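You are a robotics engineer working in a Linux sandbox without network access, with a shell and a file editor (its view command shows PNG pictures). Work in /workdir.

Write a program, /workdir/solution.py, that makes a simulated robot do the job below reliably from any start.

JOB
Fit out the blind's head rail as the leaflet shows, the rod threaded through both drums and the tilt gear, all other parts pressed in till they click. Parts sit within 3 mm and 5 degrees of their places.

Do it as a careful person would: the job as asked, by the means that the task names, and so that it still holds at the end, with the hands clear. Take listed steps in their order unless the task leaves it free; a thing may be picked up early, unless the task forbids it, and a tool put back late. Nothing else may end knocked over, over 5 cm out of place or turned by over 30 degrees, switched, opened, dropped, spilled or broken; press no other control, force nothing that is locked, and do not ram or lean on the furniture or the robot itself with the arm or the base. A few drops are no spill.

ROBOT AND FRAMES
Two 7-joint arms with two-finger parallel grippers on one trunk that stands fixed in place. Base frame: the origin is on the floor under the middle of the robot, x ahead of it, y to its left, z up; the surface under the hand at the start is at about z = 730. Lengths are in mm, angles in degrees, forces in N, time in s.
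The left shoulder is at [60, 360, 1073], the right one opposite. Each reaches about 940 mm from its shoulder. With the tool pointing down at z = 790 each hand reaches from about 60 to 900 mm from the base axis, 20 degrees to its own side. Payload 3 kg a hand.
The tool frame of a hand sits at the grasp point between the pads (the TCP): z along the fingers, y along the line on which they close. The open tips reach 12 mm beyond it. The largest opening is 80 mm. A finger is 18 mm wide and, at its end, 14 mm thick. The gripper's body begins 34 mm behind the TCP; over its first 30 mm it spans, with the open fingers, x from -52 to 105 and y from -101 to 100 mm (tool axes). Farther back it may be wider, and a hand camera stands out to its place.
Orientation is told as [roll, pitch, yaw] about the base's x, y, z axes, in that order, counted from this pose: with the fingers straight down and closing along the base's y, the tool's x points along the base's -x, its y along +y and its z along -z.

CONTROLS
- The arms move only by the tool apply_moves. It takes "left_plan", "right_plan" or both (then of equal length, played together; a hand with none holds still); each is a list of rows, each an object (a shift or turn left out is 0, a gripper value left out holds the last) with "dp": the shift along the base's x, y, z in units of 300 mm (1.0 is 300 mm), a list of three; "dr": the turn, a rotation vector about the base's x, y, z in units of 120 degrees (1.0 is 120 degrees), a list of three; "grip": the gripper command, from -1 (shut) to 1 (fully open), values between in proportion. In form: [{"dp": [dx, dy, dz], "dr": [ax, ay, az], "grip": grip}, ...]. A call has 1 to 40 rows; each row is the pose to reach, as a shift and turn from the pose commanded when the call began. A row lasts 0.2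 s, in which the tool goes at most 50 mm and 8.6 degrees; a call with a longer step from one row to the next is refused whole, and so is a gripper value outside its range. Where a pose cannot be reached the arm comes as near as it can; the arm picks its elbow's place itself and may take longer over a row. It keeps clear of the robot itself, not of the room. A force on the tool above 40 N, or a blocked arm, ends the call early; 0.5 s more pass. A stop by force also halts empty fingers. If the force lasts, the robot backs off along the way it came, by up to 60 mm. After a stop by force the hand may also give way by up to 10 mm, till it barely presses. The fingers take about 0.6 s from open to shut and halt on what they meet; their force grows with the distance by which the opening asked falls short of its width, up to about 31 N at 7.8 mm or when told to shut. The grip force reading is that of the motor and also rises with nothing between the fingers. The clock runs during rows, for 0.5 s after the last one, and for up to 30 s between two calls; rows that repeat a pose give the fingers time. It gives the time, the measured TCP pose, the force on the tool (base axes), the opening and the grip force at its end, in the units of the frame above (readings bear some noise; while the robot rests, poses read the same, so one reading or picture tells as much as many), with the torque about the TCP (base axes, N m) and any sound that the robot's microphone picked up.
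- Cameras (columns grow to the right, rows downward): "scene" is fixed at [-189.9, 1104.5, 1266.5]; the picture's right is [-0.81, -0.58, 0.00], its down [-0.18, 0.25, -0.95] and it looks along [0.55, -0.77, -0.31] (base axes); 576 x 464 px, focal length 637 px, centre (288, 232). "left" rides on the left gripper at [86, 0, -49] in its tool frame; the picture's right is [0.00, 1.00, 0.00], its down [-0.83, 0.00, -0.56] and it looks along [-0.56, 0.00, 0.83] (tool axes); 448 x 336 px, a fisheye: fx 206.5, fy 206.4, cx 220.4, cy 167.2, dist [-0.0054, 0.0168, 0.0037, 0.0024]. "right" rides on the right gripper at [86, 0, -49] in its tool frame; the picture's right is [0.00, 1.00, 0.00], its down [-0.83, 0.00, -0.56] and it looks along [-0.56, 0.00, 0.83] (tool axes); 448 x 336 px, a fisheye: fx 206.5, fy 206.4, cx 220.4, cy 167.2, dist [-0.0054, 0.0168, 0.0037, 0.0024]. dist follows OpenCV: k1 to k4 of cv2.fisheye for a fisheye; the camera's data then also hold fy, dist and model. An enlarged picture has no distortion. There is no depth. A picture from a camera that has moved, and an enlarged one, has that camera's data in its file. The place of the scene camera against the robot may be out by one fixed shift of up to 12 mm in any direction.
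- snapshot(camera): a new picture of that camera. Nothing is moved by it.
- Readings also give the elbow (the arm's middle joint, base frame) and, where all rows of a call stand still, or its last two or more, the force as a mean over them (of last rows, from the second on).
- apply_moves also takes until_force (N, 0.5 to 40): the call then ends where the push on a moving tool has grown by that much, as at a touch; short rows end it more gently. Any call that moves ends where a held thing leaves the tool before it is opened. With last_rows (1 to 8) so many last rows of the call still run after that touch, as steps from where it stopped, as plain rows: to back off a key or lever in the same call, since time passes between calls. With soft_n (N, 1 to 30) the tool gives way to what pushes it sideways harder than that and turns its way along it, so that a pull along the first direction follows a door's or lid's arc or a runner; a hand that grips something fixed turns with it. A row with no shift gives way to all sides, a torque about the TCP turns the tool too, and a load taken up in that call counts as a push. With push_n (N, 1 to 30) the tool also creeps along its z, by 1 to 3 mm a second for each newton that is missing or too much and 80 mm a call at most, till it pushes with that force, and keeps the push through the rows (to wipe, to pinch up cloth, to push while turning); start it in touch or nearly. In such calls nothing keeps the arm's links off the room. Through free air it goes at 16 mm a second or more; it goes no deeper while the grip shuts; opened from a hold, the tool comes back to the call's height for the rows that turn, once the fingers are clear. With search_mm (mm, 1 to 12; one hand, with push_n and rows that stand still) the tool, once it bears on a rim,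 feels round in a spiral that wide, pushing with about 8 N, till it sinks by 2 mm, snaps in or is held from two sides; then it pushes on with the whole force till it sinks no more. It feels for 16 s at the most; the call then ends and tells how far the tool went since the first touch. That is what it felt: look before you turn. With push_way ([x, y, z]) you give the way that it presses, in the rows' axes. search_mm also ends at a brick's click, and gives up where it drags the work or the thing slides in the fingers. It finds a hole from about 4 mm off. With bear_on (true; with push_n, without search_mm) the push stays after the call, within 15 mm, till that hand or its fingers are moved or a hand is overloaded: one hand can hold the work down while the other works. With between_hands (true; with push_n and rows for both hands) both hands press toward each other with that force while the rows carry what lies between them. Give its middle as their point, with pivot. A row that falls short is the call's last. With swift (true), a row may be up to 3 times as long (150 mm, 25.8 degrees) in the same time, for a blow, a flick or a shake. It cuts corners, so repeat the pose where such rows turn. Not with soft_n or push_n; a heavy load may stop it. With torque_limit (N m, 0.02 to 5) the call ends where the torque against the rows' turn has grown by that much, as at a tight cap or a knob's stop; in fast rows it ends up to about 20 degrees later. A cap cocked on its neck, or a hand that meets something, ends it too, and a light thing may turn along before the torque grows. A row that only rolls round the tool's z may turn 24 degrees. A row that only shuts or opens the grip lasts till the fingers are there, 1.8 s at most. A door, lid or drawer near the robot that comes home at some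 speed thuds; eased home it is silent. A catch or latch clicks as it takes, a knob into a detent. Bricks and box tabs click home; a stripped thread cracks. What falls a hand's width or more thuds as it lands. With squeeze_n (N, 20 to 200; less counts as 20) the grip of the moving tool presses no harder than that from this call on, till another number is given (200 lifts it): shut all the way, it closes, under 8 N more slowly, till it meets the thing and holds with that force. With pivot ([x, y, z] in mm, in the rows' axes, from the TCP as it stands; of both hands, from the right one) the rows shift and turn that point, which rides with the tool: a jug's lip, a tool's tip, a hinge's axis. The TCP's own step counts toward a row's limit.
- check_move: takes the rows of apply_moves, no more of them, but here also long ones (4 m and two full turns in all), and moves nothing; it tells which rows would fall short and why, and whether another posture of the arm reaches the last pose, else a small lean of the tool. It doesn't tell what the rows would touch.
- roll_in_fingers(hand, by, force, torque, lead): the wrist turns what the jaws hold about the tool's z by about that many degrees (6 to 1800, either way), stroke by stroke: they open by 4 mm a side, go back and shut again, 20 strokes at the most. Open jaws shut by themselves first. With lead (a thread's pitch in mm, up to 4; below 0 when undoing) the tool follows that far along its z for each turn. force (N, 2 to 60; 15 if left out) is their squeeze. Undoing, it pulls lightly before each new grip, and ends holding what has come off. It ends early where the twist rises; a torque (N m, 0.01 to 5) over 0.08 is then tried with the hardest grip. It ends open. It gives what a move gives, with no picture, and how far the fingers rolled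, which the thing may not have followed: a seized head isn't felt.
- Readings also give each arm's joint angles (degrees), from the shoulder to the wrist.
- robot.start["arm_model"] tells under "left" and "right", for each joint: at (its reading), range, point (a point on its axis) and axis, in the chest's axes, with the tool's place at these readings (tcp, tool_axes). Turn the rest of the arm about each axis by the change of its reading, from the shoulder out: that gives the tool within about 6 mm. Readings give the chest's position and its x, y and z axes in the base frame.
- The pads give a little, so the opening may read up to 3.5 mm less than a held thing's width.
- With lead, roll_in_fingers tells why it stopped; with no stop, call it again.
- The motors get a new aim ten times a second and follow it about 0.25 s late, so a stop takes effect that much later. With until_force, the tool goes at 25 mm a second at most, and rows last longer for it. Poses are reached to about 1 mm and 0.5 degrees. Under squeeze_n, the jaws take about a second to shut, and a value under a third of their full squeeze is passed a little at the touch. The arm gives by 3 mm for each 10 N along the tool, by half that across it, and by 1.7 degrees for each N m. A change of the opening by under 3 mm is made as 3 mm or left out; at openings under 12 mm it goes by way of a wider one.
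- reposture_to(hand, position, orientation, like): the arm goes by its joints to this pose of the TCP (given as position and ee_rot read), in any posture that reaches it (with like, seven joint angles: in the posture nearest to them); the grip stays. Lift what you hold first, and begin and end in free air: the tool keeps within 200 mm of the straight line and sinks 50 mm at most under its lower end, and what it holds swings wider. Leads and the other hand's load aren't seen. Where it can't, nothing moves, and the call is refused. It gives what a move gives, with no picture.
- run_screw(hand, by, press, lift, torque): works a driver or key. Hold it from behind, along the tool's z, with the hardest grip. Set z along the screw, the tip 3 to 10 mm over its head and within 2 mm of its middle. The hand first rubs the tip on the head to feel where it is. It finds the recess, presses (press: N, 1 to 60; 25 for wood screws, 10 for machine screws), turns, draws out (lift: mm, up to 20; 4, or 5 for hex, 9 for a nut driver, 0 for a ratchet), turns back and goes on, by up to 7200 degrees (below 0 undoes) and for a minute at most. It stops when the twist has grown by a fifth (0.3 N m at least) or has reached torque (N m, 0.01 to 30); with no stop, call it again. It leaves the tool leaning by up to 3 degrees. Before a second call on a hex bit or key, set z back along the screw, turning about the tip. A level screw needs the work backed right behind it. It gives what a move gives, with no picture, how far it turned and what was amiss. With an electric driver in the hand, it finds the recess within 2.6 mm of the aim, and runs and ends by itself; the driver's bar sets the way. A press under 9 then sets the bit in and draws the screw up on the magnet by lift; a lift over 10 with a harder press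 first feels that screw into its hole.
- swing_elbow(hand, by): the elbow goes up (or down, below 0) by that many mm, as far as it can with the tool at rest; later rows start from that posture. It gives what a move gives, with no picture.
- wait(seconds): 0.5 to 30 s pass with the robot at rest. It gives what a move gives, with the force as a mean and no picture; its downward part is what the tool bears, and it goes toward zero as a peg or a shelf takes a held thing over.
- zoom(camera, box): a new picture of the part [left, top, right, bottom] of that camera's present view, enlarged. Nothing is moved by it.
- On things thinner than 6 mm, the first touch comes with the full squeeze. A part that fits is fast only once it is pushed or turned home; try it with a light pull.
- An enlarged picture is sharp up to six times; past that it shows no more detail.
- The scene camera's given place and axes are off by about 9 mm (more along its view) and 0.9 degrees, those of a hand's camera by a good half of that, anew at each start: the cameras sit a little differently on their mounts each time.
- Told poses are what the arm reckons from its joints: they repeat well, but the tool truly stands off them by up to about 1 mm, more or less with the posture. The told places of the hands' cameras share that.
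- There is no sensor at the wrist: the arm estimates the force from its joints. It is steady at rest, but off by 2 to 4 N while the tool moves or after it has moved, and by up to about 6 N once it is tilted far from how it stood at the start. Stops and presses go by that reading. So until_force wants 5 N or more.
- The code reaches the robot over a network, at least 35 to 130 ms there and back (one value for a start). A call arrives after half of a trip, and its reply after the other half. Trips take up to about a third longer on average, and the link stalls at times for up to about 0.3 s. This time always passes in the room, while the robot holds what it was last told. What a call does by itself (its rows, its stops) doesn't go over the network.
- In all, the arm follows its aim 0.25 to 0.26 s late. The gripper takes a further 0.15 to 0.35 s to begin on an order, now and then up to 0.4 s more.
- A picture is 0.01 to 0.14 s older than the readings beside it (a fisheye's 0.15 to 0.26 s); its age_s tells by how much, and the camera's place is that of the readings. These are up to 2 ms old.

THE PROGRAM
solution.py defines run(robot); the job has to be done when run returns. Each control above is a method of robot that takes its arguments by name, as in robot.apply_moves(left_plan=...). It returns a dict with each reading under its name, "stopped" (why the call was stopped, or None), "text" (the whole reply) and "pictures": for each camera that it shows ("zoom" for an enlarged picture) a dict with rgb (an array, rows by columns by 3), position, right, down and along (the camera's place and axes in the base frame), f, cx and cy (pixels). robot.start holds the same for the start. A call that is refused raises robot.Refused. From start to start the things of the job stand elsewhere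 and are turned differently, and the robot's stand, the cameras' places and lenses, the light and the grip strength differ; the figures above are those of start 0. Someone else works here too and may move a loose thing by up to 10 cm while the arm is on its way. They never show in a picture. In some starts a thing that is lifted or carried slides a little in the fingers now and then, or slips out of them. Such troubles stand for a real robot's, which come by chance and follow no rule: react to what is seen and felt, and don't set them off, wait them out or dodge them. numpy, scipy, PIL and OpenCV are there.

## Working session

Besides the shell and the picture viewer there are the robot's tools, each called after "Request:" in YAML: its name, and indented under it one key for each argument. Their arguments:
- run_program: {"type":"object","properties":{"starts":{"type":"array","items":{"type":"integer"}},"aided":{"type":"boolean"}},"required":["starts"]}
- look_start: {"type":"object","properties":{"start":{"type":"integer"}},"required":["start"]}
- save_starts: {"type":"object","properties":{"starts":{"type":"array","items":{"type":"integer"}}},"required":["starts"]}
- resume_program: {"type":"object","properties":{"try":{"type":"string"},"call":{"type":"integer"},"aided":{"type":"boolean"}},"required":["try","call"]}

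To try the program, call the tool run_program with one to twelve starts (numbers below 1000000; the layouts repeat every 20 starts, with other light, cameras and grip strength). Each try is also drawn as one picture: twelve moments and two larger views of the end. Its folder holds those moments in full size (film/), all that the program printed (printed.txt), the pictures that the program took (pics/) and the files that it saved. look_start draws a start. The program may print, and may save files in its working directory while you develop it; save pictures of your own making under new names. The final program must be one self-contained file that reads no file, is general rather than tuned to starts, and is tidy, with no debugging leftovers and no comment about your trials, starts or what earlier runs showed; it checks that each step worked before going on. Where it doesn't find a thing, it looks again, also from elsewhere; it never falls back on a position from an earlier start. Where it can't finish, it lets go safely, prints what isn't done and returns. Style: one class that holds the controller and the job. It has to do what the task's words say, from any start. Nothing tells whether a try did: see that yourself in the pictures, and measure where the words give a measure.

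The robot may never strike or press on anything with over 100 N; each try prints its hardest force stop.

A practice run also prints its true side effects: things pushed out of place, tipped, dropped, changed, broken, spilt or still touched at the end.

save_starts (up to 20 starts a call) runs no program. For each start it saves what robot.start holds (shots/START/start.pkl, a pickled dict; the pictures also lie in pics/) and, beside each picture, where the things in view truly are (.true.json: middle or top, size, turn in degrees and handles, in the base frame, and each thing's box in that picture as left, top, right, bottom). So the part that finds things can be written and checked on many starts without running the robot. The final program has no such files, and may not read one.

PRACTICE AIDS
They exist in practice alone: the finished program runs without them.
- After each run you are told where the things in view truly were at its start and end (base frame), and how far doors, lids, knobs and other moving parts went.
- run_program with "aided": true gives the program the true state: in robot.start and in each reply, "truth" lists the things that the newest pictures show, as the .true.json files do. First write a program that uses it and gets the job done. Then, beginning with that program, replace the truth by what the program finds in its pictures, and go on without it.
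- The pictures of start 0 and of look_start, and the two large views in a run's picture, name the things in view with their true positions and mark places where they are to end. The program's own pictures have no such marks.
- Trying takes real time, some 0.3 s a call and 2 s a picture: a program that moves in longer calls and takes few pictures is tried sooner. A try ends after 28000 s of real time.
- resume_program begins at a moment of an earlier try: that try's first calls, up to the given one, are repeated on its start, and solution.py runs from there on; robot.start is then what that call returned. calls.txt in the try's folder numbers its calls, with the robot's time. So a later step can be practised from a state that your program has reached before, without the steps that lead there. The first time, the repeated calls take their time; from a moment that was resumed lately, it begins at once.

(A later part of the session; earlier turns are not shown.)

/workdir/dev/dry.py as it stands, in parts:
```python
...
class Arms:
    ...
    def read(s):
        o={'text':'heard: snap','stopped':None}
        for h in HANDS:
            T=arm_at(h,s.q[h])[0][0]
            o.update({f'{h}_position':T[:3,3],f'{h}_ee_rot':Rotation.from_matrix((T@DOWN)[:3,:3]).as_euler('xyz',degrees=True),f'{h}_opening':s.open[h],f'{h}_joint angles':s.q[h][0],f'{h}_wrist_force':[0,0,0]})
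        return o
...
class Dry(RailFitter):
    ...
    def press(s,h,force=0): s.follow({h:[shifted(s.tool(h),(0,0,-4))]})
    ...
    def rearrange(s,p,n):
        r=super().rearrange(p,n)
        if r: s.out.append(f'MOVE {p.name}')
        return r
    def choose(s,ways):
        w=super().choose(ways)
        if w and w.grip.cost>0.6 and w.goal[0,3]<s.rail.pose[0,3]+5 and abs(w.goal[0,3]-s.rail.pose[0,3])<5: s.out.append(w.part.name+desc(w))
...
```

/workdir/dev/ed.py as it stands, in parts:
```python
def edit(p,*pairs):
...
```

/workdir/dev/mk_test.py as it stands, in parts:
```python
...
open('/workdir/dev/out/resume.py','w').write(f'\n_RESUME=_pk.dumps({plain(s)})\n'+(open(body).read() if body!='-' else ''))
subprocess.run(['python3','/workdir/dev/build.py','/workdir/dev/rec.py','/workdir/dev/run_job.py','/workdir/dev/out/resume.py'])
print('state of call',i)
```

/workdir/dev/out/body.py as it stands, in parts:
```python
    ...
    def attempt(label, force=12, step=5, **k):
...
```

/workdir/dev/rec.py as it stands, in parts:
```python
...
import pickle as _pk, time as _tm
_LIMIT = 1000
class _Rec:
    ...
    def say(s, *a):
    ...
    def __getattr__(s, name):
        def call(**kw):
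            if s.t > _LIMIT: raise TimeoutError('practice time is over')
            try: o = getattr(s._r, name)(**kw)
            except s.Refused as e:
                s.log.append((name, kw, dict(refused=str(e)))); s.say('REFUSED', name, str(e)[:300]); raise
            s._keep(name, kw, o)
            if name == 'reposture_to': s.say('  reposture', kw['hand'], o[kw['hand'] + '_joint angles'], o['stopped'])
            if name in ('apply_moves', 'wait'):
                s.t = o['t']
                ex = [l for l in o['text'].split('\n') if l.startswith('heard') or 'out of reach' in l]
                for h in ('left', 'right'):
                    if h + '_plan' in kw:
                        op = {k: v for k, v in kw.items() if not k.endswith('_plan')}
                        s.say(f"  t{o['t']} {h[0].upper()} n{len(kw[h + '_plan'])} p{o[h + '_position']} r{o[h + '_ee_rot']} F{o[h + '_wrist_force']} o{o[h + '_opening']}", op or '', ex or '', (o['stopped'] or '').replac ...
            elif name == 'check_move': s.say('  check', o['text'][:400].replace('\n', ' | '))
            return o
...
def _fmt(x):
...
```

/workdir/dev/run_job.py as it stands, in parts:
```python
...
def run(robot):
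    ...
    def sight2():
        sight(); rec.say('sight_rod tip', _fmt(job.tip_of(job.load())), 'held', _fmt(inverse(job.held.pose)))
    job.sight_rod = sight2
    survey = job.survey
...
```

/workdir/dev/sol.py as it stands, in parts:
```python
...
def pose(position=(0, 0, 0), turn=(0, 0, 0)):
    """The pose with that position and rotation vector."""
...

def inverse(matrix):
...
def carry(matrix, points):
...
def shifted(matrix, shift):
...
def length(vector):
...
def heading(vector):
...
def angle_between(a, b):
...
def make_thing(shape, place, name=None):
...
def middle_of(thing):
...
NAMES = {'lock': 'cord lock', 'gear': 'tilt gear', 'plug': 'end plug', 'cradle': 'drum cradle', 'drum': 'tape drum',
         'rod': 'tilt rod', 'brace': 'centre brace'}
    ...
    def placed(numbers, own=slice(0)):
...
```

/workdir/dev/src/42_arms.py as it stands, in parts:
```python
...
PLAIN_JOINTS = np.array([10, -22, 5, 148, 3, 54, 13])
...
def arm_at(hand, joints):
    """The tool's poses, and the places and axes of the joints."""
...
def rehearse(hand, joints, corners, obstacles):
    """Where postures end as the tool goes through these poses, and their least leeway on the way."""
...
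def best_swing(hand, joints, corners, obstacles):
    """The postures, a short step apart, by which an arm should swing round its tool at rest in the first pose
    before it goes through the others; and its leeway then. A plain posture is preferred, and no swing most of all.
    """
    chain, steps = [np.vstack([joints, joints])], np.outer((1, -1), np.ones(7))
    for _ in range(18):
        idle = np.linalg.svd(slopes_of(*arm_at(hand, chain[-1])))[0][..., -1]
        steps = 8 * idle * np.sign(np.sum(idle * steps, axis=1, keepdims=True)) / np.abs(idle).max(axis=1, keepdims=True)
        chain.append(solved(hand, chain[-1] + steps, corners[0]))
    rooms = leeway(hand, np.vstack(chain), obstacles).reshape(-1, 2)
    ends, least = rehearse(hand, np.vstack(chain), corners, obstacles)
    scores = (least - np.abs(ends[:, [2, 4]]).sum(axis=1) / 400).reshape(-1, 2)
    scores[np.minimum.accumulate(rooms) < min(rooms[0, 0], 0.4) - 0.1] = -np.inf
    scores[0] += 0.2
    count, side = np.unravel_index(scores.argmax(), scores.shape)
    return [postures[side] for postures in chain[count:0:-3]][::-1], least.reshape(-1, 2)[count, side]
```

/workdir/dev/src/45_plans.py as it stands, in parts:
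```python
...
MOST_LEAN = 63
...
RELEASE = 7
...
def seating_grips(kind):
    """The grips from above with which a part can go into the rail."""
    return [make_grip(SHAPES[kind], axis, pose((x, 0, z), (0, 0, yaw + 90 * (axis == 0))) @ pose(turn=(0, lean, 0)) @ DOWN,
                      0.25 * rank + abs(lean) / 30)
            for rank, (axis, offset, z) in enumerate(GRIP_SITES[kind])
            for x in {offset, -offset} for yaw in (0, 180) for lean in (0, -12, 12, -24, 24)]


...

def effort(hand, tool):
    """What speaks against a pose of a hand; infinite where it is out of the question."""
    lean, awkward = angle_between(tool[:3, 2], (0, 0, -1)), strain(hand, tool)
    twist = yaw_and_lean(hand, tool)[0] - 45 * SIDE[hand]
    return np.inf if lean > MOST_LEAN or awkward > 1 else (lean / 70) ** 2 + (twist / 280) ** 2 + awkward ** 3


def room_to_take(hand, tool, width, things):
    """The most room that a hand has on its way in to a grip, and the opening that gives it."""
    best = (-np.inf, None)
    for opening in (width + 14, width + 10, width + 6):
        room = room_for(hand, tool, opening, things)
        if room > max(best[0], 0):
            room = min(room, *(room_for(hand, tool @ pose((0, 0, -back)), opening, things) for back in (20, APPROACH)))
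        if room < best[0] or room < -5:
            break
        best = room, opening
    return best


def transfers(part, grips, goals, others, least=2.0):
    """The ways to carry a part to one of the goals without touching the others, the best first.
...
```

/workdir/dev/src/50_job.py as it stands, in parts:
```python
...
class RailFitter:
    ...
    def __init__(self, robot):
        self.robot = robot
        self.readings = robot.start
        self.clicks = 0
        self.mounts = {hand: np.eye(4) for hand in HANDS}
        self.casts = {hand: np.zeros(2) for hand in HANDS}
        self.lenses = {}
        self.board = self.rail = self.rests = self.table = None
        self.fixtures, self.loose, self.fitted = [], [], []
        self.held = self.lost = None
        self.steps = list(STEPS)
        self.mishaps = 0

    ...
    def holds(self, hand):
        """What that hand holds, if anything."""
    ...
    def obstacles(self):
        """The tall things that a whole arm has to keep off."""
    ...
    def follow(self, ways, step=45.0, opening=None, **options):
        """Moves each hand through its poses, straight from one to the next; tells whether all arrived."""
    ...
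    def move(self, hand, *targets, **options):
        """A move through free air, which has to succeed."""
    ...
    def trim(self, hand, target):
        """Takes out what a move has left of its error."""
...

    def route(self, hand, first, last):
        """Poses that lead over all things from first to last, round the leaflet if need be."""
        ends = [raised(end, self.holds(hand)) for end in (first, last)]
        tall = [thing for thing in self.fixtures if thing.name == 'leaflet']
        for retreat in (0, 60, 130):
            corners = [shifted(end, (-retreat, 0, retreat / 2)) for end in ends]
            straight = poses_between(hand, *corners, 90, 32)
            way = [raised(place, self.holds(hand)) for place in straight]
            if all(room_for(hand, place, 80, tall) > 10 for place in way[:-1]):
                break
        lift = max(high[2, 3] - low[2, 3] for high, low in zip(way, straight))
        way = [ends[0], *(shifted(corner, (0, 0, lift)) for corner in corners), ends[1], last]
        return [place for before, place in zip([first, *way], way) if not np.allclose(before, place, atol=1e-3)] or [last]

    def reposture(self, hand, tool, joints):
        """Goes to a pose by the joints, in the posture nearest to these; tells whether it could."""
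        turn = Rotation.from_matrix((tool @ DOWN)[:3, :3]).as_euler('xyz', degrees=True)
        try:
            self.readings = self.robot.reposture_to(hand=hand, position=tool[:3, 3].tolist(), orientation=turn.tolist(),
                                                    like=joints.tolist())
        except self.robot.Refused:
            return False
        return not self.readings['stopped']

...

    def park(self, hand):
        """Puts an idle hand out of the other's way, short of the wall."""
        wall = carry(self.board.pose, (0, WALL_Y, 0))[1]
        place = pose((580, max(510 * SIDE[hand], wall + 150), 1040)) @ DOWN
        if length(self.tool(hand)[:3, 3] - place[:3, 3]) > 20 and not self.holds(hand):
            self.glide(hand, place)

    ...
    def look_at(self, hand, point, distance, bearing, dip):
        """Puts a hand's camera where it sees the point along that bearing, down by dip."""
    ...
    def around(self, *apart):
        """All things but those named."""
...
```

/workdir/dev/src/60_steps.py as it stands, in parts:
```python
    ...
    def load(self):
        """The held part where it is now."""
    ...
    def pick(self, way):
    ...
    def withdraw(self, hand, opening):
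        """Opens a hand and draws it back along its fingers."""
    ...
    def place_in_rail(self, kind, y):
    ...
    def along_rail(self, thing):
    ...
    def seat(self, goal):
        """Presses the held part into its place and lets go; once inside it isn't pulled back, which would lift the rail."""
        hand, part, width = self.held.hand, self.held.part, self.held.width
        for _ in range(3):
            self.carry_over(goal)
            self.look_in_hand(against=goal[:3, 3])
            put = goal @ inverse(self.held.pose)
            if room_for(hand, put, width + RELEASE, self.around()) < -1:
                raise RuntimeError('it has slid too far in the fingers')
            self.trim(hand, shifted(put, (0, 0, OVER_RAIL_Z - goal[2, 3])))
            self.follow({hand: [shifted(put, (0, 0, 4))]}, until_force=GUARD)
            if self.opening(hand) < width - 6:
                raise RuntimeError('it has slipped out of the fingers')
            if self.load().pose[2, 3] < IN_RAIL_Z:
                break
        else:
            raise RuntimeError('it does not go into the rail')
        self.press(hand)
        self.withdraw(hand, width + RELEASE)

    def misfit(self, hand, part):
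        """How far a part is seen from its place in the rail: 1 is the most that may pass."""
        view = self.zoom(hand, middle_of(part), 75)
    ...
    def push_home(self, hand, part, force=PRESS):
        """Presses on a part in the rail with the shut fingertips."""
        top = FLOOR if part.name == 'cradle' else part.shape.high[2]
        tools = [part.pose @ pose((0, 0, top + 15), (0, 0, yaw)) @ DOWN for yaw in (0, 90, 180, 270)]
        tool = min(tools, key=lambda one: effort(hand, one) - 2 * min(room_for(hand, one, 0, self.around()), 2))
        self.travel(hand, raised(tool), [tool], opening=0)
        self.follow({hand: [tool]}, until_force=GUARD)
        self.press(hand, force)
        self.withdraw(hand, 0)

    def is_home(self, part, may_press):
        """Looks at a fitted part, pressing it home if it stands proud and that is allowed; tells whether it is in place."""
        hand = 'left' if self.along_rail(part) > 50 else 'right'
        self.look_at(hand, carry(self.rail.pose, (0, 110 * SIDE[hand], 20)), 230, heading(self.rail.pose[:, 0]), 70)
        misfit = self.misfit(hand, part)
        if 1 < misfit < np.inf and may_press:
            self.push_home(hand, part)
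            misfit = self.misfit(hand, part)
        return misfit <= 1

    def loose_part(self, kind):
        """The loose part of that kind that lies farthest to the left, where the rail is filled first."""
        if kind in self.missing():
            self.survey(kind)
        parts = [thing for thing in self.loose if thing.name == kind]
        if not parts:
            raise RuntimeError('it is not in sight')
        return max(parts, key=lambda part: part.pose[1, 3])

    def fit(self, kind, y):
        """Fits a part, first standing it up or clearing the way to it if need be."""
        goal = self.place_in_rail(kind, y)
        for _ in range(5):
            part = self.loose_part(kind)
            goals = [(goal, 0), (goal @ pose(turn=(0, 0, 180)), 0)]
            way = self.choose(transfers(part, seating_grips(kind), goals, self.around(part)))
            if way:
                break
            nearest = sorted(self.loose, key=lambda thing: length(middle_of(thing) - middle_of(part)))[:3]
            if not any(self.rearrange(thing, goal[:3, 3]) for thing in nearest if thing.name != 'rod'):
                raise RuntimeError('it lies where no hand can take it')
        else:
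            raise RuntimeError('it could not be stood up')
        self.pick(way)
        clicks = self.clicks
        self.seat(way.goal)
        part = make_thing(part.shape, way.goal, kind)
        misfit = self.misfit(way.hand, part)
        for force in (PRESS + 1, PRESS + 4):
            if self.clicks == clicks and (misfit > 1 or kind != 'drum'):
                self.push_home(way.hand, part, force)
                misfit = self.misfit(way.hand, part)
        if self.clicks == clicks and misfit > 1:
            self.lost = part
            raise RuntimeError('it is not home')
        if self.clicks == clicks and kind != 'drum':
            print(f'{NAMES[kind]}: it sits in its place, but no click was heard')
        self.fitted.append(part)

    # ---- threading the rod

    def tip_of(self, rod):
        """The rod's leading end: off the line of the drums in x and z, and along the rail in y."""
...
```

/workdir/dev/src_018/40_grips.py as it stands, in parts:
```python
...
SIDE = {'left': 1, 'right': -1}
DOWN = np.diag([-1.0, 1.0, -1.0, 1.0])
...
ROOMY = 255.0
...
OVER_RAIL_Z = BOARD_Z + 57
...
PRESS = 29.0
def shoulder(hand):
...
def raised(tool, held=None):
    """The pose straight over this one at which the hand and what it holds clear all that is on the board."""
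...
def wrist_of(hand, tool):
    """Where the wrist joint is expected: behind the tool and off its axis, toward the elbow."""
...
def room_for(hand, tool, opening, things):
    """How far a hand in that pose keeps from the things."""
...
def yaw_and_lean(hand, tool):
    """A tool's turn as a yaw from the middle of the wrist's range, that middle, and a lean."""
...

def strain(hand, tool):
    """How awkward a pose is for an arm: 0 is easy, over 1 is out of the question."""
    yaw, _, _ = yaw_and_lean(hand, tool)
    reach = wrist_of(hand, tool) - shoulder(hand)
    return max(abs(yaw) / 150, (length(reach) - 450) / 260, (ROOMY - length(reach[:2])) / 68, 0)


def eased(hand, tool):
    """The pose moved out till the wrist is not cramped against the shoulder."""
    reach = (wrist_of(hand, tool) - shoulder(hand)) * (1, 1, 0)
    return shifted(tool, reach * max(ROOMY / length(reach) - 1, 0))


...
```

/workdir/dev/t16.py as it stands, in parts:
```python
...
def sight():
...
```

```bash
cd /workdir/dev && python3 - <<'E'
s=open('run_job.py').read()
a="        sight(); rec.say('sight_rod tip', _fmt(job.tip_of(job.load())), 'held', _fmt(inverse(job.held.pose)))\n"
assert a in s
s=s.replace(a,"        off = sight(); rec.say('sight_rod tip', _fmt(job.tip_of(job.load())), 'held', _fmt(inverse(job.held.pose))); return off\n")
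open('run_job.py','w').write(s)
s=open('rec.py').read()
s=s.replace("            if name == 'reposture_to':","            if name == 'swing_elbow': s.say('  SWING', kw, o[kw['hand'] + '_joint angles'], o['text'][-300:].replace('\\n', ' | '))\n            if name == 'reposture_to':").replace('_LIMIT = 1000','_LIMIT = 1500')
open('rec.py','w').write(s)
from ed import edit
edit('50_job.py',
("        self.held = self.lost = None\n","        self.held = self.placed = self.lost = None\n"),
(('    def reposture(','    def park('),'''    def attempt(self, control, **arguments):
        """Uses a control that the robot may refuse; tells whether it ran to its end."""
        try:
            self.readings = control(**arguments)
        except self.robot.Refused:
            return False
        return not self.readings['stopped']

    def reposture(self, hand, tool, joints):
        """Goes to a pose by the joints, in the posture nearest to these; tells whether it could."""
        turn = Rotation.from_matrix((tool @ DOWN)[:3, :3]).as_euler('xyz', degrees=True)
        return self.attempt(self.robot.reposture_to, hand=hand, position=tool[:3, 3].tolist(), orientation=turn.tolist(),
                            like=joints.tolist())

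    def rehearsed(self, hand, corners):
        """The arm's posture after its tool would have gone through these poses, and its least leeway on the way."""
        joints, least = rehearse(hand, np.array([self.readings[f'{hand}_joint angles']]), [self.tool(hand), *corners], self.obstacles())
        return joints, least[0]

    def ready_for(self, hand, corners):
        """Lifts a hand and swings its arm round it, if that eases the way through these poses."""
        high = shifted(raised(self.tool(hand), self.holds(hand)), (0, 0, 20))
        postures = best_swing(hand, self.rehearsed(hand, [high])[0], [high, *corners], self.obstacles())
        if postures:
            self.follow({hand: [high]})
        if not all(self.reposture(hand, high, posture) for posture in postures):
            _, points, _ = arm_at(hand, np.array([self.readings[f'{hand}_joint angles'], postures[-1]]))
            self.attempt(self.robot.swing_elbow, hand=hand, by=float(points[1, 3, 2] - points[0, 3, 2]))

    def glide(self, hand, target, onward=(), **options):
        """Moves a hand over all things to the target, where it takes on a posture that suits the poses to come."""
        self.ready_for(hand, self.route(hand, target))
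        if self.rehearsed(hand, self.route(hand, target))[1] < -0.3 and not self.holds(hand):
            self.follow({hand: [shifted(raised(self.tool(hand)), (0, 0, 50))]})
            self.reposture(hand, pose((450, 250 * SIDE[hand], 1030)) @ DOWN, PLAIN_JOINTS)
            self.ready_for(hand, self.route(hand, target))
        self.move(hand, *self.route(hand, target), **options)
        if onward:
            self.ready_for(hand, [target, *onward])
            if length(self.tool(hand)[:3, 3] - target[:3, 3]) > 5:
                self.move(hand, target)

'''),
('''    def route(self, hand, first, last):
        """Poses that lead over all things from first to last, round the leaflet if need be."""
''','''    def route(self, hand, last):
        """Poses that lead a hand over all things to the last pose, round the leaflet if need be."""
        first = self.tool(hand)
'''))
edit('42_arms.py',
('''    before it goes through the others; and its leeway then. A plain posture is preferred, and no swing most of all.''','''    before it goes through the others. A plain posture is preferred, and no swing most of all.'''),
("[::-1], least.reshape(-1, 2)[count, side]","[::-1]"))
edit('45_plans.py',
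("0.25 * rank + abs(lean) / 30)","0.25 * rank + abs(lean) / (30 if axis else 12))"),
(('def effort(','def room_to_take'),'''def effort(hand, tool):
    """What speaks against a pose of a hand; infinite where it is out of the question."""
    lean, yaw = angle_between(tool[:3, 2], (0, 0, -1)), yaw_and_lean(hand, tool)[0]
    reach = wrist_of(hand, tool) - shoulder(hand)
    cramp = ROOMY - length(reach[:2])
    strain = max(abs(yaw) / 150, (length(reach) - 450) / 260, cramp / 68, 0)
    if lean > MOST_LEAN or strain > 1:
        return np.inf
    return (lean / 70) ** 2 + ((yaw - 45 * SIDE[hand]) / 280) ** 2 + strain ** 3 + max(cramp - 25, 0) / 40


'''))
edit('40_grips.py',(('def strain(','def eased('),''))
edit('60_steps.py',
('''        hand, part, width = self.held.hand, self.held.part, self.held.width
        for _ in range(3):''','''        hand, part, width, clicks = self.held.hand, self.held.part, self.held.width, self.clicks
        for _ in range(3):'''),
('''            self.trim(hand, shifted(put, (0, 0, OVER_RAIL_Z''','''            if self.rehearsed(hand, [put])[1] < 0:
                raise RuntimeError('the arm does not reach its place')
            self.trim(hand, shifted(put, (0, 0, OVER_RAIL_Z'''),
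('''        self.press(hand)
        self.withdraw(hand, width + RELEASE)
''','''        self.press(hand)
        self.held = None
        self.placed = SimpleNamespace(part=make_thing(part.shape, goal, part.name), clicks=clicks)
        self.withdraw(hand, width + RELEASE)
'''),
('''        tools = [part.pose @ pose((0, 0, top + 15), (0, 0, yaw)) @ DOWN for yaw in (0, 90, 180, 270)]
        tool = min(tools, key=lambda one: effort(hand, one) - 2 * min(room_for(hand, one, 0, self.around()), 2))
''','''        tools = [part.pose @ pose((0, 0, top + 3), (0, lean, 0)) @ pose((0, 0, 12), (0, 0, yaw)) @ DOWN
                 for yaw in (0, 90, 180, 270) for lean in (0, -10, 10)]
        tool = min(tools, key=lambda one: effort(hand, one) + abs(one[0, 2]) - 2 * min(room_for(hand, one, 0, self.around()), 2))
'''),
(('    def is_home(','    def loose_part'),'''    def look_over(self, part):
        """Puts the nearer hand's camera over a part in the rail; gives that hand."""
        hand = 'left' if self.along_rail(part) > 50 else 'right'
        self.look_at(hand, carry(self.rail.pose, (0, 110 * SIDE[hand], 20)), 230, heading(self.rail.pose[:, 0]), 70)
        return hand

    def is_home(self, part, may_press):
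        """Looks at a fitted part, pressing it home if it stands proud and that is allowed; tells whether it is in place."""
        hand = self.look_over(part)
        misfit = self.misfit(hand, part)
        if 1 < misfit < np.inf and may_press:
            self.push_home(hand, part)
            misfit = self.misfit(hand, part)
        return misfit <= 1

'''),
(('    def fit(self','    # ---- threading'),'''    def way_into_rail(self, kind, y):
        """The transfer that takes a part to its place, first standing it up or clearing the way to it if need be."""
        goal = self.place_in_rail(kind, y)
        goals = [(goal, 0), (goal @ pose(turn=(0, 0, 180)), 0)]
        for _ in range(5):
            part = self.loose_part(kind)
            way = self.choose(transfers(part, seating_grips(kind), goals, self.around(part)))
            if way:
                return way
            nearest = sorted(self.loose, key=lambda thing: length(middle_of(thing) - middle_of(part)))[:3]
            if not any(self.rearrange(thing, goal[:3, 3]) for thing in nearest if thing.name != 'rod'):
                raise RuntimeError('it lies where no hand can take it')
        raise RuntimeError('it could not be stood up')

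    def make_fast(self, hand):
        """Checks the part that was just let go in the rail, and presses it on if it hasn't clicked."""
        part, clicks = self.placed.part, self.placed.clicks
        misfit = self.misfit(hand, part)
        for force in (PRESS + 1, PRESS + 4):
            if self.clicks == clicks and (misfit > 1 or part.name != 'drum'):
                self.push_home(hand, part, force)
                misfit = self.misfit(hand, part)
        self.placed = None
        if self.clicks == clicks and misfit > 1:
            self.lost = part
            raise RuntimeError('it is not home')
        if self.clicks == clicks and part.name != 'drum':
            print(f'{NAMES[part.name]}: it sits in its place, but no click was heard')
        self.fitted.append(part)

    def fit(self, kind, y):
        if self.placed:
            self.make_fast(self.look_over(self.placed.part))
            return
        way = self.way_into_rail(kind, y)
        self.pick(way)
        self.seat(way.goal)
        self.make_fast(way.hand)

'''))
E
grep -n "strain(" src/*.py; grep -n "strain\|swing_elbow\|def reposture_to\|push_home\|\.fit(" dry.py; python3 build.py; cat mk_test.py; sed -n 1,100p dry.py
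```

```text
29:    def reposture_to(s,hand,position,orientation,like):
"""usage: mk_test.py run step_index body.py  -> solution.py that restores that step's state and runs body(job, rec)"""
import sys,pickle,subprocess
run,k,body=sys.argv[1],int(sys.argv[2]),sys.argv[3]
st=pickle.load(open(f'/workdir/runs/{run}/state.pkl','rb'))
i,s=list(st['states'].items())[k]
s.pop('readings')
def plain(x):
    import numpy as np
    if isinstance(x,np.ndarray): return 'np.array('+repr(x.tolist())+')'
    if isinstance(x,dict): return '{'+','.join(f'{a!r}:{plain(b)}' for a,b in x.items())+'}'
    if isinstance(x,list): return '['+','.join(map(plain,x))+']'
    if isinstance(x,tuple): return '('+','.join(map(plain,x))+',)'
    return repr(x.item() if hasattr(x,'item') else x)
open('/workdir/dev/out/resume.py','w').write(f'\n_RESUME=_pk.dumps({plain(s)})\n'+(open(body).read() if body!='-' else ''))
subprocess.run(['python3','/workdir/dev/build.py','/workdir/dev/rec.py','/workdir/dev/run_job.py','/workdir/dev/out/resume.py'])
print('state of call',i)
"""Kinematic dry run of the whole job with true places. usage: dry.py [rand] starts..."""
import sys,time
sys.path.insert(0,'/workdir/dev')
from t10 import *
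import sol
from sol import *
class Arms:
    class Refused(Exception): pass
    def __init__(s,start,fx):
        s.q={h:np.array([start[f'{h}_joint angles']]) for h in HANDS}; s.open={h:80. for h in HANDS}; s.obs=[t for t in fx if t.name in('leaflet','table')]
        s.worst=(1,''); s.leaps=0; s.tag=''; s.job=None; s.start=s.read(); s.low={}
    def read(s):
        o={'text':'heard: snap','stopped':None}
        for h in HANDS:
            T=arm_at(h,s.q[h])[0][0]
            o.update({f'{h}_position':T[:3,3],f'{h}_ee_rot':Rotation.from_matrix((T@DOWN)[:3,:3]).as_euler('xyz',degrees=True),f'{h}_opening':s.open[h],f'{h}_joint angles':s.q[h][0],f'{h}_wrist_force':[0,0,0]})
        return o
    def note(s,h):
        l=leeway(h,s.q[h],s.obs)[0]
        if l<0.3 and l<s.low.get(s.tag,(1,))[0]: s.low[s.tag]=(round(float(l),2),h[0],s.q[h][0].round().astype(int).tolist())
    def apply_moves(s,**kw):
        for h in HANDS:
            T0=arm_at(h,s.q[h])[0][0]
            for r in kw.get(h+'_plan',[]):
                T=pose(turn=np.array(r.get('dr',[0,0,0]))*120)@T0; T[:3,3]=T0[:3,3]+np.array(r.get('dp',[0,0,0]))*300
                s.q[h]=solved(h,s.q[h],T,3); s.note(h)
                if 'grip' in r: s.open[h]=max((r['grip']+1)*40,s.job.want if r['grip']==-1 else 0)
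        return s.read()
    def reposture_to(s,hand,position,orientation,like):
        T=pose(position,Rotation.from_euler('xyz',orientation,degrees=True).as_rotvec(degrees=True))@DOWN
        q=solved(hand,np.array([like],float),T,6); L=arm_at(hand,np.linspace(s.q[hand][0],q[0],9))[0][:,2,3]; s.sink=max(getattr(s,'sink',0),L[[0,-1]].min()-L.min()); s.big=getattr(s,'big',0)+(np.abs(q-s.q[hand]).max()>35); s.q[hand]=q; s.leaps+=1; s.note(hand); return s.read()
class Dry(RailFitter):
    want=0
    def snapshot(s,h): pass
    def zoom(s,*a): pass
    def prepare(s):
        s.robot.tag='prep'
        s.overview(pose((420,-50,BOARD_Z)),80)
        s.fixtures=s.fx[:4]; s.board,s.rail,s.rests,s.table=s.fixtures
        for hand in HANDS:
            aim=np.array([0,120.*SIDE[hand],8]); bearing=heading(carry(s.rail.pose,aim)-shoulder(hand))
            for turn,dip in ((0, 90), (70 * SIDE[hand], 60), (0, 60), (-90 * SIDE[hand], 60)): s.look_at(hand,carry(s.rail.pose,aim),215,bearing+turn,dip)
    def survey(s,k):
        for shift,dip in (((0,0,0),76),((-60,90,-40),70),((60,-110,-40),90))[:3 if s.deep else 1]:
            s.overview(s.board.pose@pose(shift),dip); s.fixtures=s.fx
        s.loose=s.all
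    def confirm(s,h,p): pass
    def close_on(s,h,p,g): s.want=g.width; return super().close_on(h,p,g)
    def look_in_hand(s,against=None): pass
    def press(s,h,force=0): s.follow({h:[shifted(s.tool(h),(0,0,-4))]})
    def misfit(s,h,p): return 0
    def sight_rod(s): return 0
    def threaded_tip(s,e): return e
    def rearrange(s,p,n):
        r=super().rearrange(p,n)
        if r: s.out.append(f'MOVE {p.name}')
        return r
    def choose(s,ways):
        w=super().choose(ways)
        if w and w.grip.cost>0.6 and w.goal[0,3]<s.rail.pose[0,3]+5 and abs(w.goal[0,3]-s.rail.pose[0,3])<5: s.out.append(w.part.name+desc(w))
        return w
    def do_step(s,k,y):
        s.robot.tag=f'{k}{y}'; super().do_step(k,y)
    def inspect(s): s.robot.tag='inspect'; return super().inspect()
sol.rod_on_colour=lambda places,views: places[0]@inverse(pose((-12,0,-21))@pose(turn=(-9,0,-3)))
sol.refine=lambda shape,place,*a,**k: place
sol.agreement=lambda *a,**k: 1
sol.rod_end=lambda *a: 0
def run1(s,rng=None):
    fx,loose=world(s)
    if rng:
        for t in loose:
            if t.name in('lock','gear','cradle','plug','brace') and rng.random()<0.4 and tilt_of(t.pose)<3:
                for _ in range(30):
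                    c=middle_of(t)+(*rng.uniform(-70,70,2),0); loc=carry(inverse(fx[0].pose),c); on=abs(loc[0])<120 and abs(loc[1])<365; off=abs(loc[0])>195 or abs(loc[1])>440
                    P=resting(t.shape,pose(turn=(0,0,rng.uniform(0,360))),c,BOARD_Z if on else TABLE_Z)
                    if (on or off and loc[0]>0) and clearance(carry(P,t.shape.skin),[o for o in fx+loose if o is not t and o.name not in('board','table')])>11: t.pose=P; break
    start=pickle.load(open(f'/workdir/shots/{s}/start.pkl','rb'))
    R=Arms(start,fx); job=Dry(R); R.job=job; job.fx=fx; job.all=loose; job.out=[]; job.deep=s%2
    seen=Counter(t.name for t in loose); keep=[]
    for k,y in job.steps:
        if seen[k]>0: keep.append((k,y)); seen[k]-=1
    job.steps=keep; t0=time.time()
    sol.print=lambda *a: job.out.append(' '.join(a)) if 'fitted out' not in a[0] else 0
    job.work()
    print(s,fx[0].pose[:2,3].round().tolist(),f'{time.time()-t0:.0f}s leaps {R.leaps} big {getattr(R,"big",0)} sink {getattr(R,"sink",0):.0f}','; '.join(job.out)[:300],R.low or '',flush=True)
if __name__=='__main__':
    a=sys.argv[1:]; rng=None
    if a[0].startswith('rand'): rng=np.random.default_rng(int(a[0][4:] or 0)); a=a[1:]
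    for s in map(int,a): run1(s,rng)
```

```bash
cd /workdir; ls; ls dev dev/src; wc -l dev/src/*; cat dev/dry2.sh; cat dev/t10.py | head -60
```

```text
__pycache__
dev
pics
runs
shots
solution.py
start0
dev:
b.py
base.py
base2.py
build.py
dry.py
dry2.sh
ed.py
jl.py
k1.py
k2.py
last_good_dev.py
ld.py
lg.sh
mk_test.py
mont.py
ortho.py
out
rec.py
replay.py
rl.py
run_job.py
run_survey.py
sm.py
sol.py
src
src_018
src_before_arms
t1.py
t10.py
t11.py
t12.py
t13.py
t14.py
t15.py
t16.py
t17.py
t18.py
t19.py
t2.py
t20.py
t21.py
t3.py
t4.py
t5.py
t6.py
t7.py
t8.py
t9.py
tv.py

dev/src:
10_geom.py
20_models.py
30_vision.py
40_grips.py
42_arms.py
45_plans.py
50_job.py
60_steps.py
  171 dev/src/10_geom.py
  115 dev/src/20_models.py
  466 dev/src/30_vision.py
   90 dev/src/40_grips.py
   90 dev/src/42_arms.py
  143 dev/src/45_plans.py
  331 dev/src/50_job.py
  499 dev/src/60_steps.py
 1905 total
export OMP_NUM_THREADS=1 OPENBLAS_NUM_THREADS=1; cd /workdir
(python3 dev/dry.py $1 0 1 2 3 4 5 6 7 8 9 > dev/out/d1.txt 2>&1 & python3 dev/dry.py $1 10 11 12 13 14 15 16 17 18 19 > dev/out/d2.txt 2>&1; wait); cat dev/out/d1.txt dev/out/d2.txt | sed -e 's/, /,/g' -e 's/\.0//g' | cut -c1-${W:-330}
from rl import *
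import json,glob,time,sys
NAMES={'tape drum':'drum','tilt rod':'rod','cord lock':'lock','end plug':'plug','drum cradle':'cradle','tilt gear':'gear','centre brace':'brace'}
def world(s):
    T={}
    for f in glob.glob(f'/workdir/shots/{s}/pics/*true.json'):
        for t in json.load(open(f))['things']: T[(t['name'],tuple(t['centre']))]=t
    T=list(T.values())
    rod=[t for t in T if 'rod' in t['name']][0]
    B=pose((rod['centre'][0]-121,rod['centre'][1],748))
    fx=[make_thing(SHAPES['board'],B,'board'),make_thing(SHAPES['rail'],B@pose(RAIL_ON_BOARD),'rail'),make_thing(SHAPES['rests'],B,'rests'),make_thing(SHAPES['table'],B,'table')]
    loose=[]
    for t in T:
        if 'leaflet' in t['name']:
            R=pose(turn=(0,0,t['yaw']+90)); c=np.array([*t['centre'][:2],730]); fx.append(make_thing(SHAPES['leaflet'],shifted(R,c-carry(R,(93,0,0))),'leaflet'))
        if t['name'] not in NAMES: continue
        k=NAMES[t['name']]; sh=SHAPES[k]
        R=pose(turn=(0,0,t['yaw']+90))
        if k=='cradle' and 5<t['tilt']<60: R=pose(turn=(-t['tilt'],0,0))@R
        elif t['tilt']>60 and k!='rod' and k!='drum': R=pose(turn=(0,0,53))@pose(turn=(90,0,0))
        P=shifted(R,np.array(t['centre'])-carry(R,sh.middle))
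        loose.append(make_thing(sh,P,k))
    return fx,loose
def seat_pose(rail,kind,y): return rail.pose@pose((0,y,FLOOR+(ROD_HEIGHT-17 if kind=='drum' else 0)))
ORDER=[('lock',-175),('gear',180),('plug',219),('cradle',95),('cradle',-95),('drum',95),('drum',-95),('rod',0),('brace',0),('plug',-219)]
def desc(w):
    tk=w.part.pose@w.grip.pose; pt=w.goal@w.grip.pose
    return f"{w.hand[0]}({w.grip.pose[0,3]:.0f},{w.grip.pose[2,3]:.0f})w{w.grip.width:.0f}+{w.opening-w.grip.width:.0f}/l{180-tilt_of(tk):.0f},{180-tilt_of(pt):.0f}/s{strain(w.hand,tk):.1f},{strain(w.hand,pt):.1f}"
if __name__=='__main__':
  for s in map(int,sys.argv[1:]):
    fx,loose=world(s); fitted=[]; out=[]; t0=time.time()
    for kind,y in ORDER:
        c=[t for t in loose if t.name==kind]
        if not c: out.append(kind+' unseen'); continue
        part=max(c,key=lambda t:t.pose[1,3]); loose=[t for t in loose if t is not part]
        goal=seat_pose(fx[1],kind,y)
        if kind=='rod': fitted.append(make_thing(part.shape,shifted(goal,(0,0,23)),kind)); continue
        for att in range(4):
            others=fx+loose+fitted
            w=next(transfers(part,seating_grips(kind),[(goal,0),(goal@pose(turn=(0,0,180)),0)],others),None)
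            if w:
                if w.grip.cost>0 or att or max(strain(w.hand,part.pose@w.grip.pose),strain(w.hand,w.goal@w.grip.pose))>0.75 or w.opening-w.grip.width<10: out.append(kind+' '+desc(w))
                break
            spots=free_spots(fx[0],others,goal[:3,3])
            for turn in better_turns(part):
                w=next(transfers(part,turning_grips(part,turn),stands_on(part.shape,turn,spots),others),None)
                if w: break
            if not w: out.append(kind+' NONE'); break
            out.append(f'{kind} MOVE {desc(w)} to {(w.goal[:2,3]-fx[0].pose[:2,3]).round().tolist()} tilt {tilt_of(w.goal):.0f}')
            part.pose=w.goal
        fitted.append(make_thing(part.shape,goal,kind))
    print(s,f'{time.time()-t0:.0f}s','; '.join(out),flush=True)
```

```bash
cd /workdir; cat dev/src/10_geom.py dev/src/20_models.py
```

```text
"""Fit out a blind's head rail with two arms.

Every thing of the job is modelled as a union of convex pieces. The models are matched to the
edges in the hand cameras' pictures to find the things, and they also serve to plan grasps that
touch nothing else. Lengths are in mm, angles in degrees, forces in N; poses are 4 x 4 matrices.
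"""
import contextlib
import heapq
import itertools
from collections import Counter
from types import SimpleNamespace

import cv2
import numpy as np
from numpy.lib.stride_tricks import sliding_window_view
from scipy.spatial import ConvexHull
from scipy.spatial.transform import Rotation


# ---------------------------------------------------------------- poses

def pose(position=(0, 0, 0), turn=(0, 0, 0)):
    """The pose with that position and rotation vector."""
    matrix = np.eye(4)
    matrix[:3, :3] = cv2.Rodrigues(np.radians(np.asarray(turn, float)))[0]
    matrix[:3, 3] = position
    return matrix


def inverse(matrix):
    return np.linalg.inv(matrix)


def carry(matrix, points):
    return np.asarray(points, float) @ matrix[:3, :3].T + matrix[:3, 3]


def shifted(matrix, shift):
    return pose(shift) @ matrix


def turn_of(matrix):
    return Rotation.from_matrix(matrix[:3, :3]).as_rotvec(degrees=True)


def length(vector):
    return float(np.linalg.norm(vector))


def heading(vector):
    return float(np.degrees(np.arctan2(vector[1], vector[0])))


def angle_between(a, b):
    return float(np.degrees(np.arccos(np.clip(np.dot(a, b) / length(a) / length(b), -1, 1))))


def tilt_of(matrix):
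    return angle_between(matrix[:3, 2], (0, 0, 1))


# ---------------------------------------------------------------- shapes

def box(xs, ys, zs):
    return np.array(list(itertools.product(xs, ys, zs)), float)


def prism(section, ys):
    """A section given in (x, z), drawn out along y."""
    return np.array([(x, y, z) for x, z in section for y in ys], float)


def lathe(profile, z=0.0, sides=20):
    """A profile given in (y, radius), spun round a line along y at height z."""
    angles = np.arange(sides) * 2 * np.pi / sides
    return np.array([(r * np.cos(a), y, z + r * np.sin(a)) for y, r in profile for a in angles])


def both_sides(piece, axis=0):
    return [piece, piece * np.where(np.arange(3) == axis, -1, 1)]


def footed(half_x, half_y, top):
    """A block whose bottom edges are chamfered."""
    return np.vstack([box((2 - half_x, half_x - 2), (1 - half_y, half_y - 1), (0,)),
                      box((-half_x, half_x), (-half_y, half_y), (2, top))])


def depths(shape, points):
    """How far points (in the shape's frame) lie outside each of its pieces; negative inside."""
    return np.maximum.reduceat(points @ shape.planes[:, :3].T + shape.planes[:, 3], shape.firsts, axis=1)


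def make_shape(pieces, marks=(), plain=(), spacing=2.5):
    """A union of convex pieces, with points along its edges and on its skin.

    marks are flat prints that only show edges; plain pieces only hide things and take up room.
    """
    planes, edges, skin = [], [], []
    for number, corners in enumerate([*pieces, *plain, *marks]):
        hull = ConvexHull(corners)
        solid = number < len(pieces) + len(plain)
        if solid:
            planes.append(np.unique(hull.equations.round(5) + 0.0, axis=0))
            for a, b, c in corners[hull.simplices]:
                a, b, c = max(((a, b, c), (b, c, a), (c, a, b)), key=lambda t: length(t[1] - t[2]))
                us, vs = (np.linspace(0, 1, int(length(side) / (2 * spacing)) + 2) for side in (b - a, c - a))
                skin += [a + u * (b - a) + v * (c - a) for u in us for v in vs if u + v < 1.001]
        if solid and number >= len(pieces):
            continue
        normals = hull.equations[:, :3]
        for i, k in itertools.product(range(len(normals)), range(3)):
            j = hull.neighbors[i, k]
            a, b = corners[np.delete(hull.simplices[i], k)]
            if j < i or normals[i] @ normals[j] > 0.9999 or length(b - a) < 1:
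                continue
            count = max(1, round(length(b - a) / spacing))
            edges += [(a + (b - a) * (n + 0.5) / count, (b - a) / length(b - a), normals[i], normals[j])
                      for n in range(count)]
    corners = np.vstack([*pieces, *plain])
    shape = SimpleNamespace(
        pieces=[*pieces, *plain], corners=corners, low=corners.min(0), high=corners.max(0),
        middle=(corners.min(0) + corners.max(0)) / 2, planes=np.vstack(planes),
        firsts=np.cumsum([0] + [len(p) for p in planes[:-1]]), skin=np.unique(np.round(skin, 1), axis=0))
    edges = np.array(edges).reshape(-1, 4, 3)
    point, tangent, one, other = edges.transpose(1, 0, 2)
    cosine = np.sum(one * other, axis=1, keepdims=True)
    keep = np.ones(len(edges), bool)
    for face, beside in ((one, other), (other, one)):
        onward = beside - cosine * face
        onward /= np.linalg.norm(onward, axis=1, keepdims=True)
        keep &= depths(shape, point + 0.4 * onward - 0.03 * face).min(axis=1) > 0
    shape.edges, shape.sharp = edges[keep], cosine[keep, 0] < 0.85
    return shape


def make_thing(shape, place, name=None):
    return SimpleNamespace(shape=shape, pose=place, name=name)


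def middle_of(thing):
    return carry(thing.pose, thing.shape.middle)


def hidden(thing, points, eye):
    """Which of these points the thing hides from the eye."""
    shape, back = thing.shape, inverse(thing.pose)
    points, eye = carry(back, points), carry(back, eye)
    rays = points - eye
    along = np.clip(rays @ (shape.middle - eye) / np.sum(rays * rays, axis=1), 0, 1)
    near = np.linalg.norm(eye + along[:, None] * rays - shape.middle, axis=1) < length(shape.high - shape.middle)
    at_point = points[near] @ shape.planes[:, :3].T + shape.planes[:, 3] + 0.15
    at_eye = shape.planes[:, :3] @ eye + shape.planes[:, 3] + 0.15
    crossing = at_point / np.where(at_point == at_eye, 1e-9, at_point - at_eye)
    enters = np.where(at_point > 0, np.where(at_eye > 0, 2, crossing), 0)
    leaves = np.where((at_point <= 0) & (at_eye > 0), crossing, 1)
    near[near] = np.any(np.maximum.reduceat(enters, shape.firsts, axis=1)
                        < np.minimum.reduceat(leaves, shape.firsts, axis=1), axis=1)
    return near


def clearance(points, things, enough=12.0):
    """The least distance from the points to the things, counted up to enough."""
    least = enough
    for thing in things:
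        local = carry(inverse(thing.pose), points)
        local = local[np.all((local > thing.shape.low - least) & (local < thing.shape.high + least), axis=1)]
        if len(local):
            least = min(least, depths(thing.shape, local).min())
    return float(least)


# ---------------------------------------------------------------- the things of the job
# A part's frame has its origin under its middle, y along the rail (toward the gear) and z up.

TABLE_Z = 730.0
BOARD_Z = 748.0
WALL_Y = -600.0
FLOOR = 3.0
ROD_HEIGHT = 23.0
ROD_HALF = 209.0
RAIL_ON_BOARD = (-80.0, 130.0, 0.0)
THICKNESS = {'lock': 30, 'gear': 34, 'plug': 12, 'cradle': 46, 'brace': 20}
ROUND = ('drum', 'rod')
LOOK_ALIKE = {'lock': (180,), 'plug': (90, 180, 270)}  # rolls that hardly change how a part looks
SEARCH_ORDER = ('rod', 'brace', 'lock', 'drum', 'cradle', 'gear', 'plug')
SEATS = [('plug', 219), ('gear', 180), ('cradle', 95), ('brace', 0), ('cradle', -95), ('lock', -175), ('plug', -219)]
STEPS = [('lock', -175), ('gear', 180), ('plug', 219), ('cradle', 95), ('cradle', -95), ('drum', 95), ('drum', -95),
         ('rod', 0), ('brace', 0), ('plug', -219)]
NAMES = {'lock': 'cord lock', 'gear': 'tilt gear', 'plug': 'end plug', 'cradle': 'drum cradle', 'drum': 'tape drum',
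         'rod': 'tilt rod', 'brace': 'centre brace'}


def rail_shape():
    walls = both_sides(prism([(25.9, 0), (28.5, 0), (28.5, 40), (27.9, 40), (25.9, 38)], (-230, 230)))
    ribs, patches = [], []
    for kind, y in SEATS:
        half = THICKNESS[kind] / 2
        rib = np.vstack([box((-15, 15), (half + 0.4, half + 4.4), (FLOOR, 9)),
                         box((-14, 14), (half + 1.9, half + 2.9), (10.5,))])
        ribs += [piece + (0, y, 0) for piece in both_sides(rib, 1)]
        if kind != 'plug':
            patches.append(box((-12, 12), (y - half + 2, y + half - 2), (FLOOR - 0.1, FLOOR + 0.2)))
    return make_shape(walls + [box((-25.9, 25.9), (-230, 230), (0, FLOOR))], patches, ribs, spacing=3)


def rests_shape():
    """The blocks on the board that hold the rail, the drums and the rod."""
    jig = both_sides(box((29, 41), (-151, 151), (0, 8))) + both_sides(box((-16, 16), (231, 245), (0, 10)), 1)
    chocks = [piece + (28, y, 0) for y in (-135, -220) for piece in both_sides(box((12, 20), (-15, 15), (0, 8)))]
    forks = both_sides(box((110, 132), (103, 117), (0, 24)), 1)
    return make_shape([], plain=[piece + RAIL_ON_BOARD for piece in jig] + chocks + forks, spacing=8)


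def table_shape():
    """The table under the board and the wall at its right end."""
    top = box((-600, 600), (WALL_Y, 1200), (TABLE_Z - BOARD_Z - 40, TABLE_Z - BOARD_Z))
    return make_shape([], plain=[top, box((-600, 600), (WALL_Y - 100, WALL_Y), (-40, 800))], spacing=400)


def gear_shape():
    body = np.vstack([footed(25, 17, 39), box((-14, 14), (-17, 17), (50,))])
    funnels = both_sides(lathe([(16.9, 10), (17.2, 10)], ROD_HEIGHT), 1)
    spot = lathe([(49.9, 6), (50.2, 6)], sides=12)[:, [0, 2, 1]]
    return make_shape([body], funnels + [spot])


def cradle_shape():
    sections = [[(7.8, 3), (25, 3), (25, 42.5), (11.5, 42.5), (7.8, 31.5)],
                [(3.3, 3), (7.8, 3), (7.8, 19), (3.3, 14.5)]]
    plate = [half for section in sections for half in both_sides(prism(section, (18, 23)))]
    plate.append(box((-3.3, 3.3), (18, 23), (3, 14.5)))
    return make_shape([footed(25, 23, 3)] + [side for piece in plate for side in both_sides(piece, 1)])


def brace_shape():
    leg = prism([(8, 32), (8, 6), (14, 0), (23, 0), (25, 2), (25, 32)], (-10, 10))
    return make_shape(both_sides(leg) + [box((-25, 25), (-10, 10), (32, 50))])


def drum_shape():
    ends = [lathe([(11.5, 15.5), (12.5, 17), (15.5, 17), (17, 15)], 17), lathe([(17, 7.5), (25, 7.5)], 17, 14)]
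    return make_shape([lathe([(-11.5, 15.5), (11.5, 15.5)], 17)] + [side for end in ends for side in both_sides(end, 1)],
                      both_sides(lathe([(24.9, 6), (25.2, 6)], 17, 14), 1))


def finger_shape():
    finger = [box((-9, 9), (0, 14.3), (-5.5, 12)),
              np.vstack([box((-9, 9), (6, 14.3), (-5.5,)), box((-11, 11), (18, 26), (-22,))]),
              box((-12, 12), (18, 26), (-34, -22))]
    return make_shape(finger, spacing=1.6)


def pads_shape():
    """The black pads of the fully open fingers."""
    pad = np.vstack([box((-9, 9), (40, 48), (-5.5,)), box((-9, 9), (40, 49), (-5, 7.5)),
                     box((-7.7, 7.7), (40, 49), (10.3,)), box((-5, 5), (40, 49), (12,))])
    return make_shape(both_sides(pad, 1), spacing=1.0)


def palm_shape():
    body = np.vstack([box((-12, 12), (-102, 102), (-34,)), box((-21, 21), (-102, 102), (-55, -110))])
    return make_shape([], plain=[body, box((-52, -28), (-16, 16), (-85, -44)),
                                 lathe([(-230, 50), (-105, 50)])[:, [0, 2, 1]]], spacing=3.5)


SHAPES = {
    'lock': make_shape([footed(25, 15, 16)], both_sides(box((10.3, 13.7), (-11, 11), (15.9, 16.4)))),
    'gear': gear_shape(),
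    'plug': make_shape([footed(25, 6, 50)]),
    'cradle': cradle_shape(),
    'drum': drum_shape(),
    'brace': brace_shape(),
    'rod': make_shape([lathe([(-ROD_HALF, 1), (6 - ROD_HALF, 3.25), (ROD_HALF - 6, 3.25), (ROD_HALF, 1)], sides=24)]),
    'rail': rail_shape(),
    'board': make_shape([box((-155, 155), (-400, 400), (TABLE_Z - BOARD_Z, 0))], spacing=8),
    'rests': rests_shape(),
    'table': table_shape(),
    'leaflet': make_shape([prism([(0, 0), (135, 265), (136, 264), (1, 0)], (-210, 210))], spacing=8,
                          plain=[prism([(20, 0), (135, 240), (193, 0)], (-200, 200))]),
    'finger': finger_shape(),
    'pads': pads_shape(),
    'palm': palm_shape(),
    'camera': make_shape([], plain=[box((75, 113), (-14, 14), (-85, -46))], spacing=3.5),
}
```

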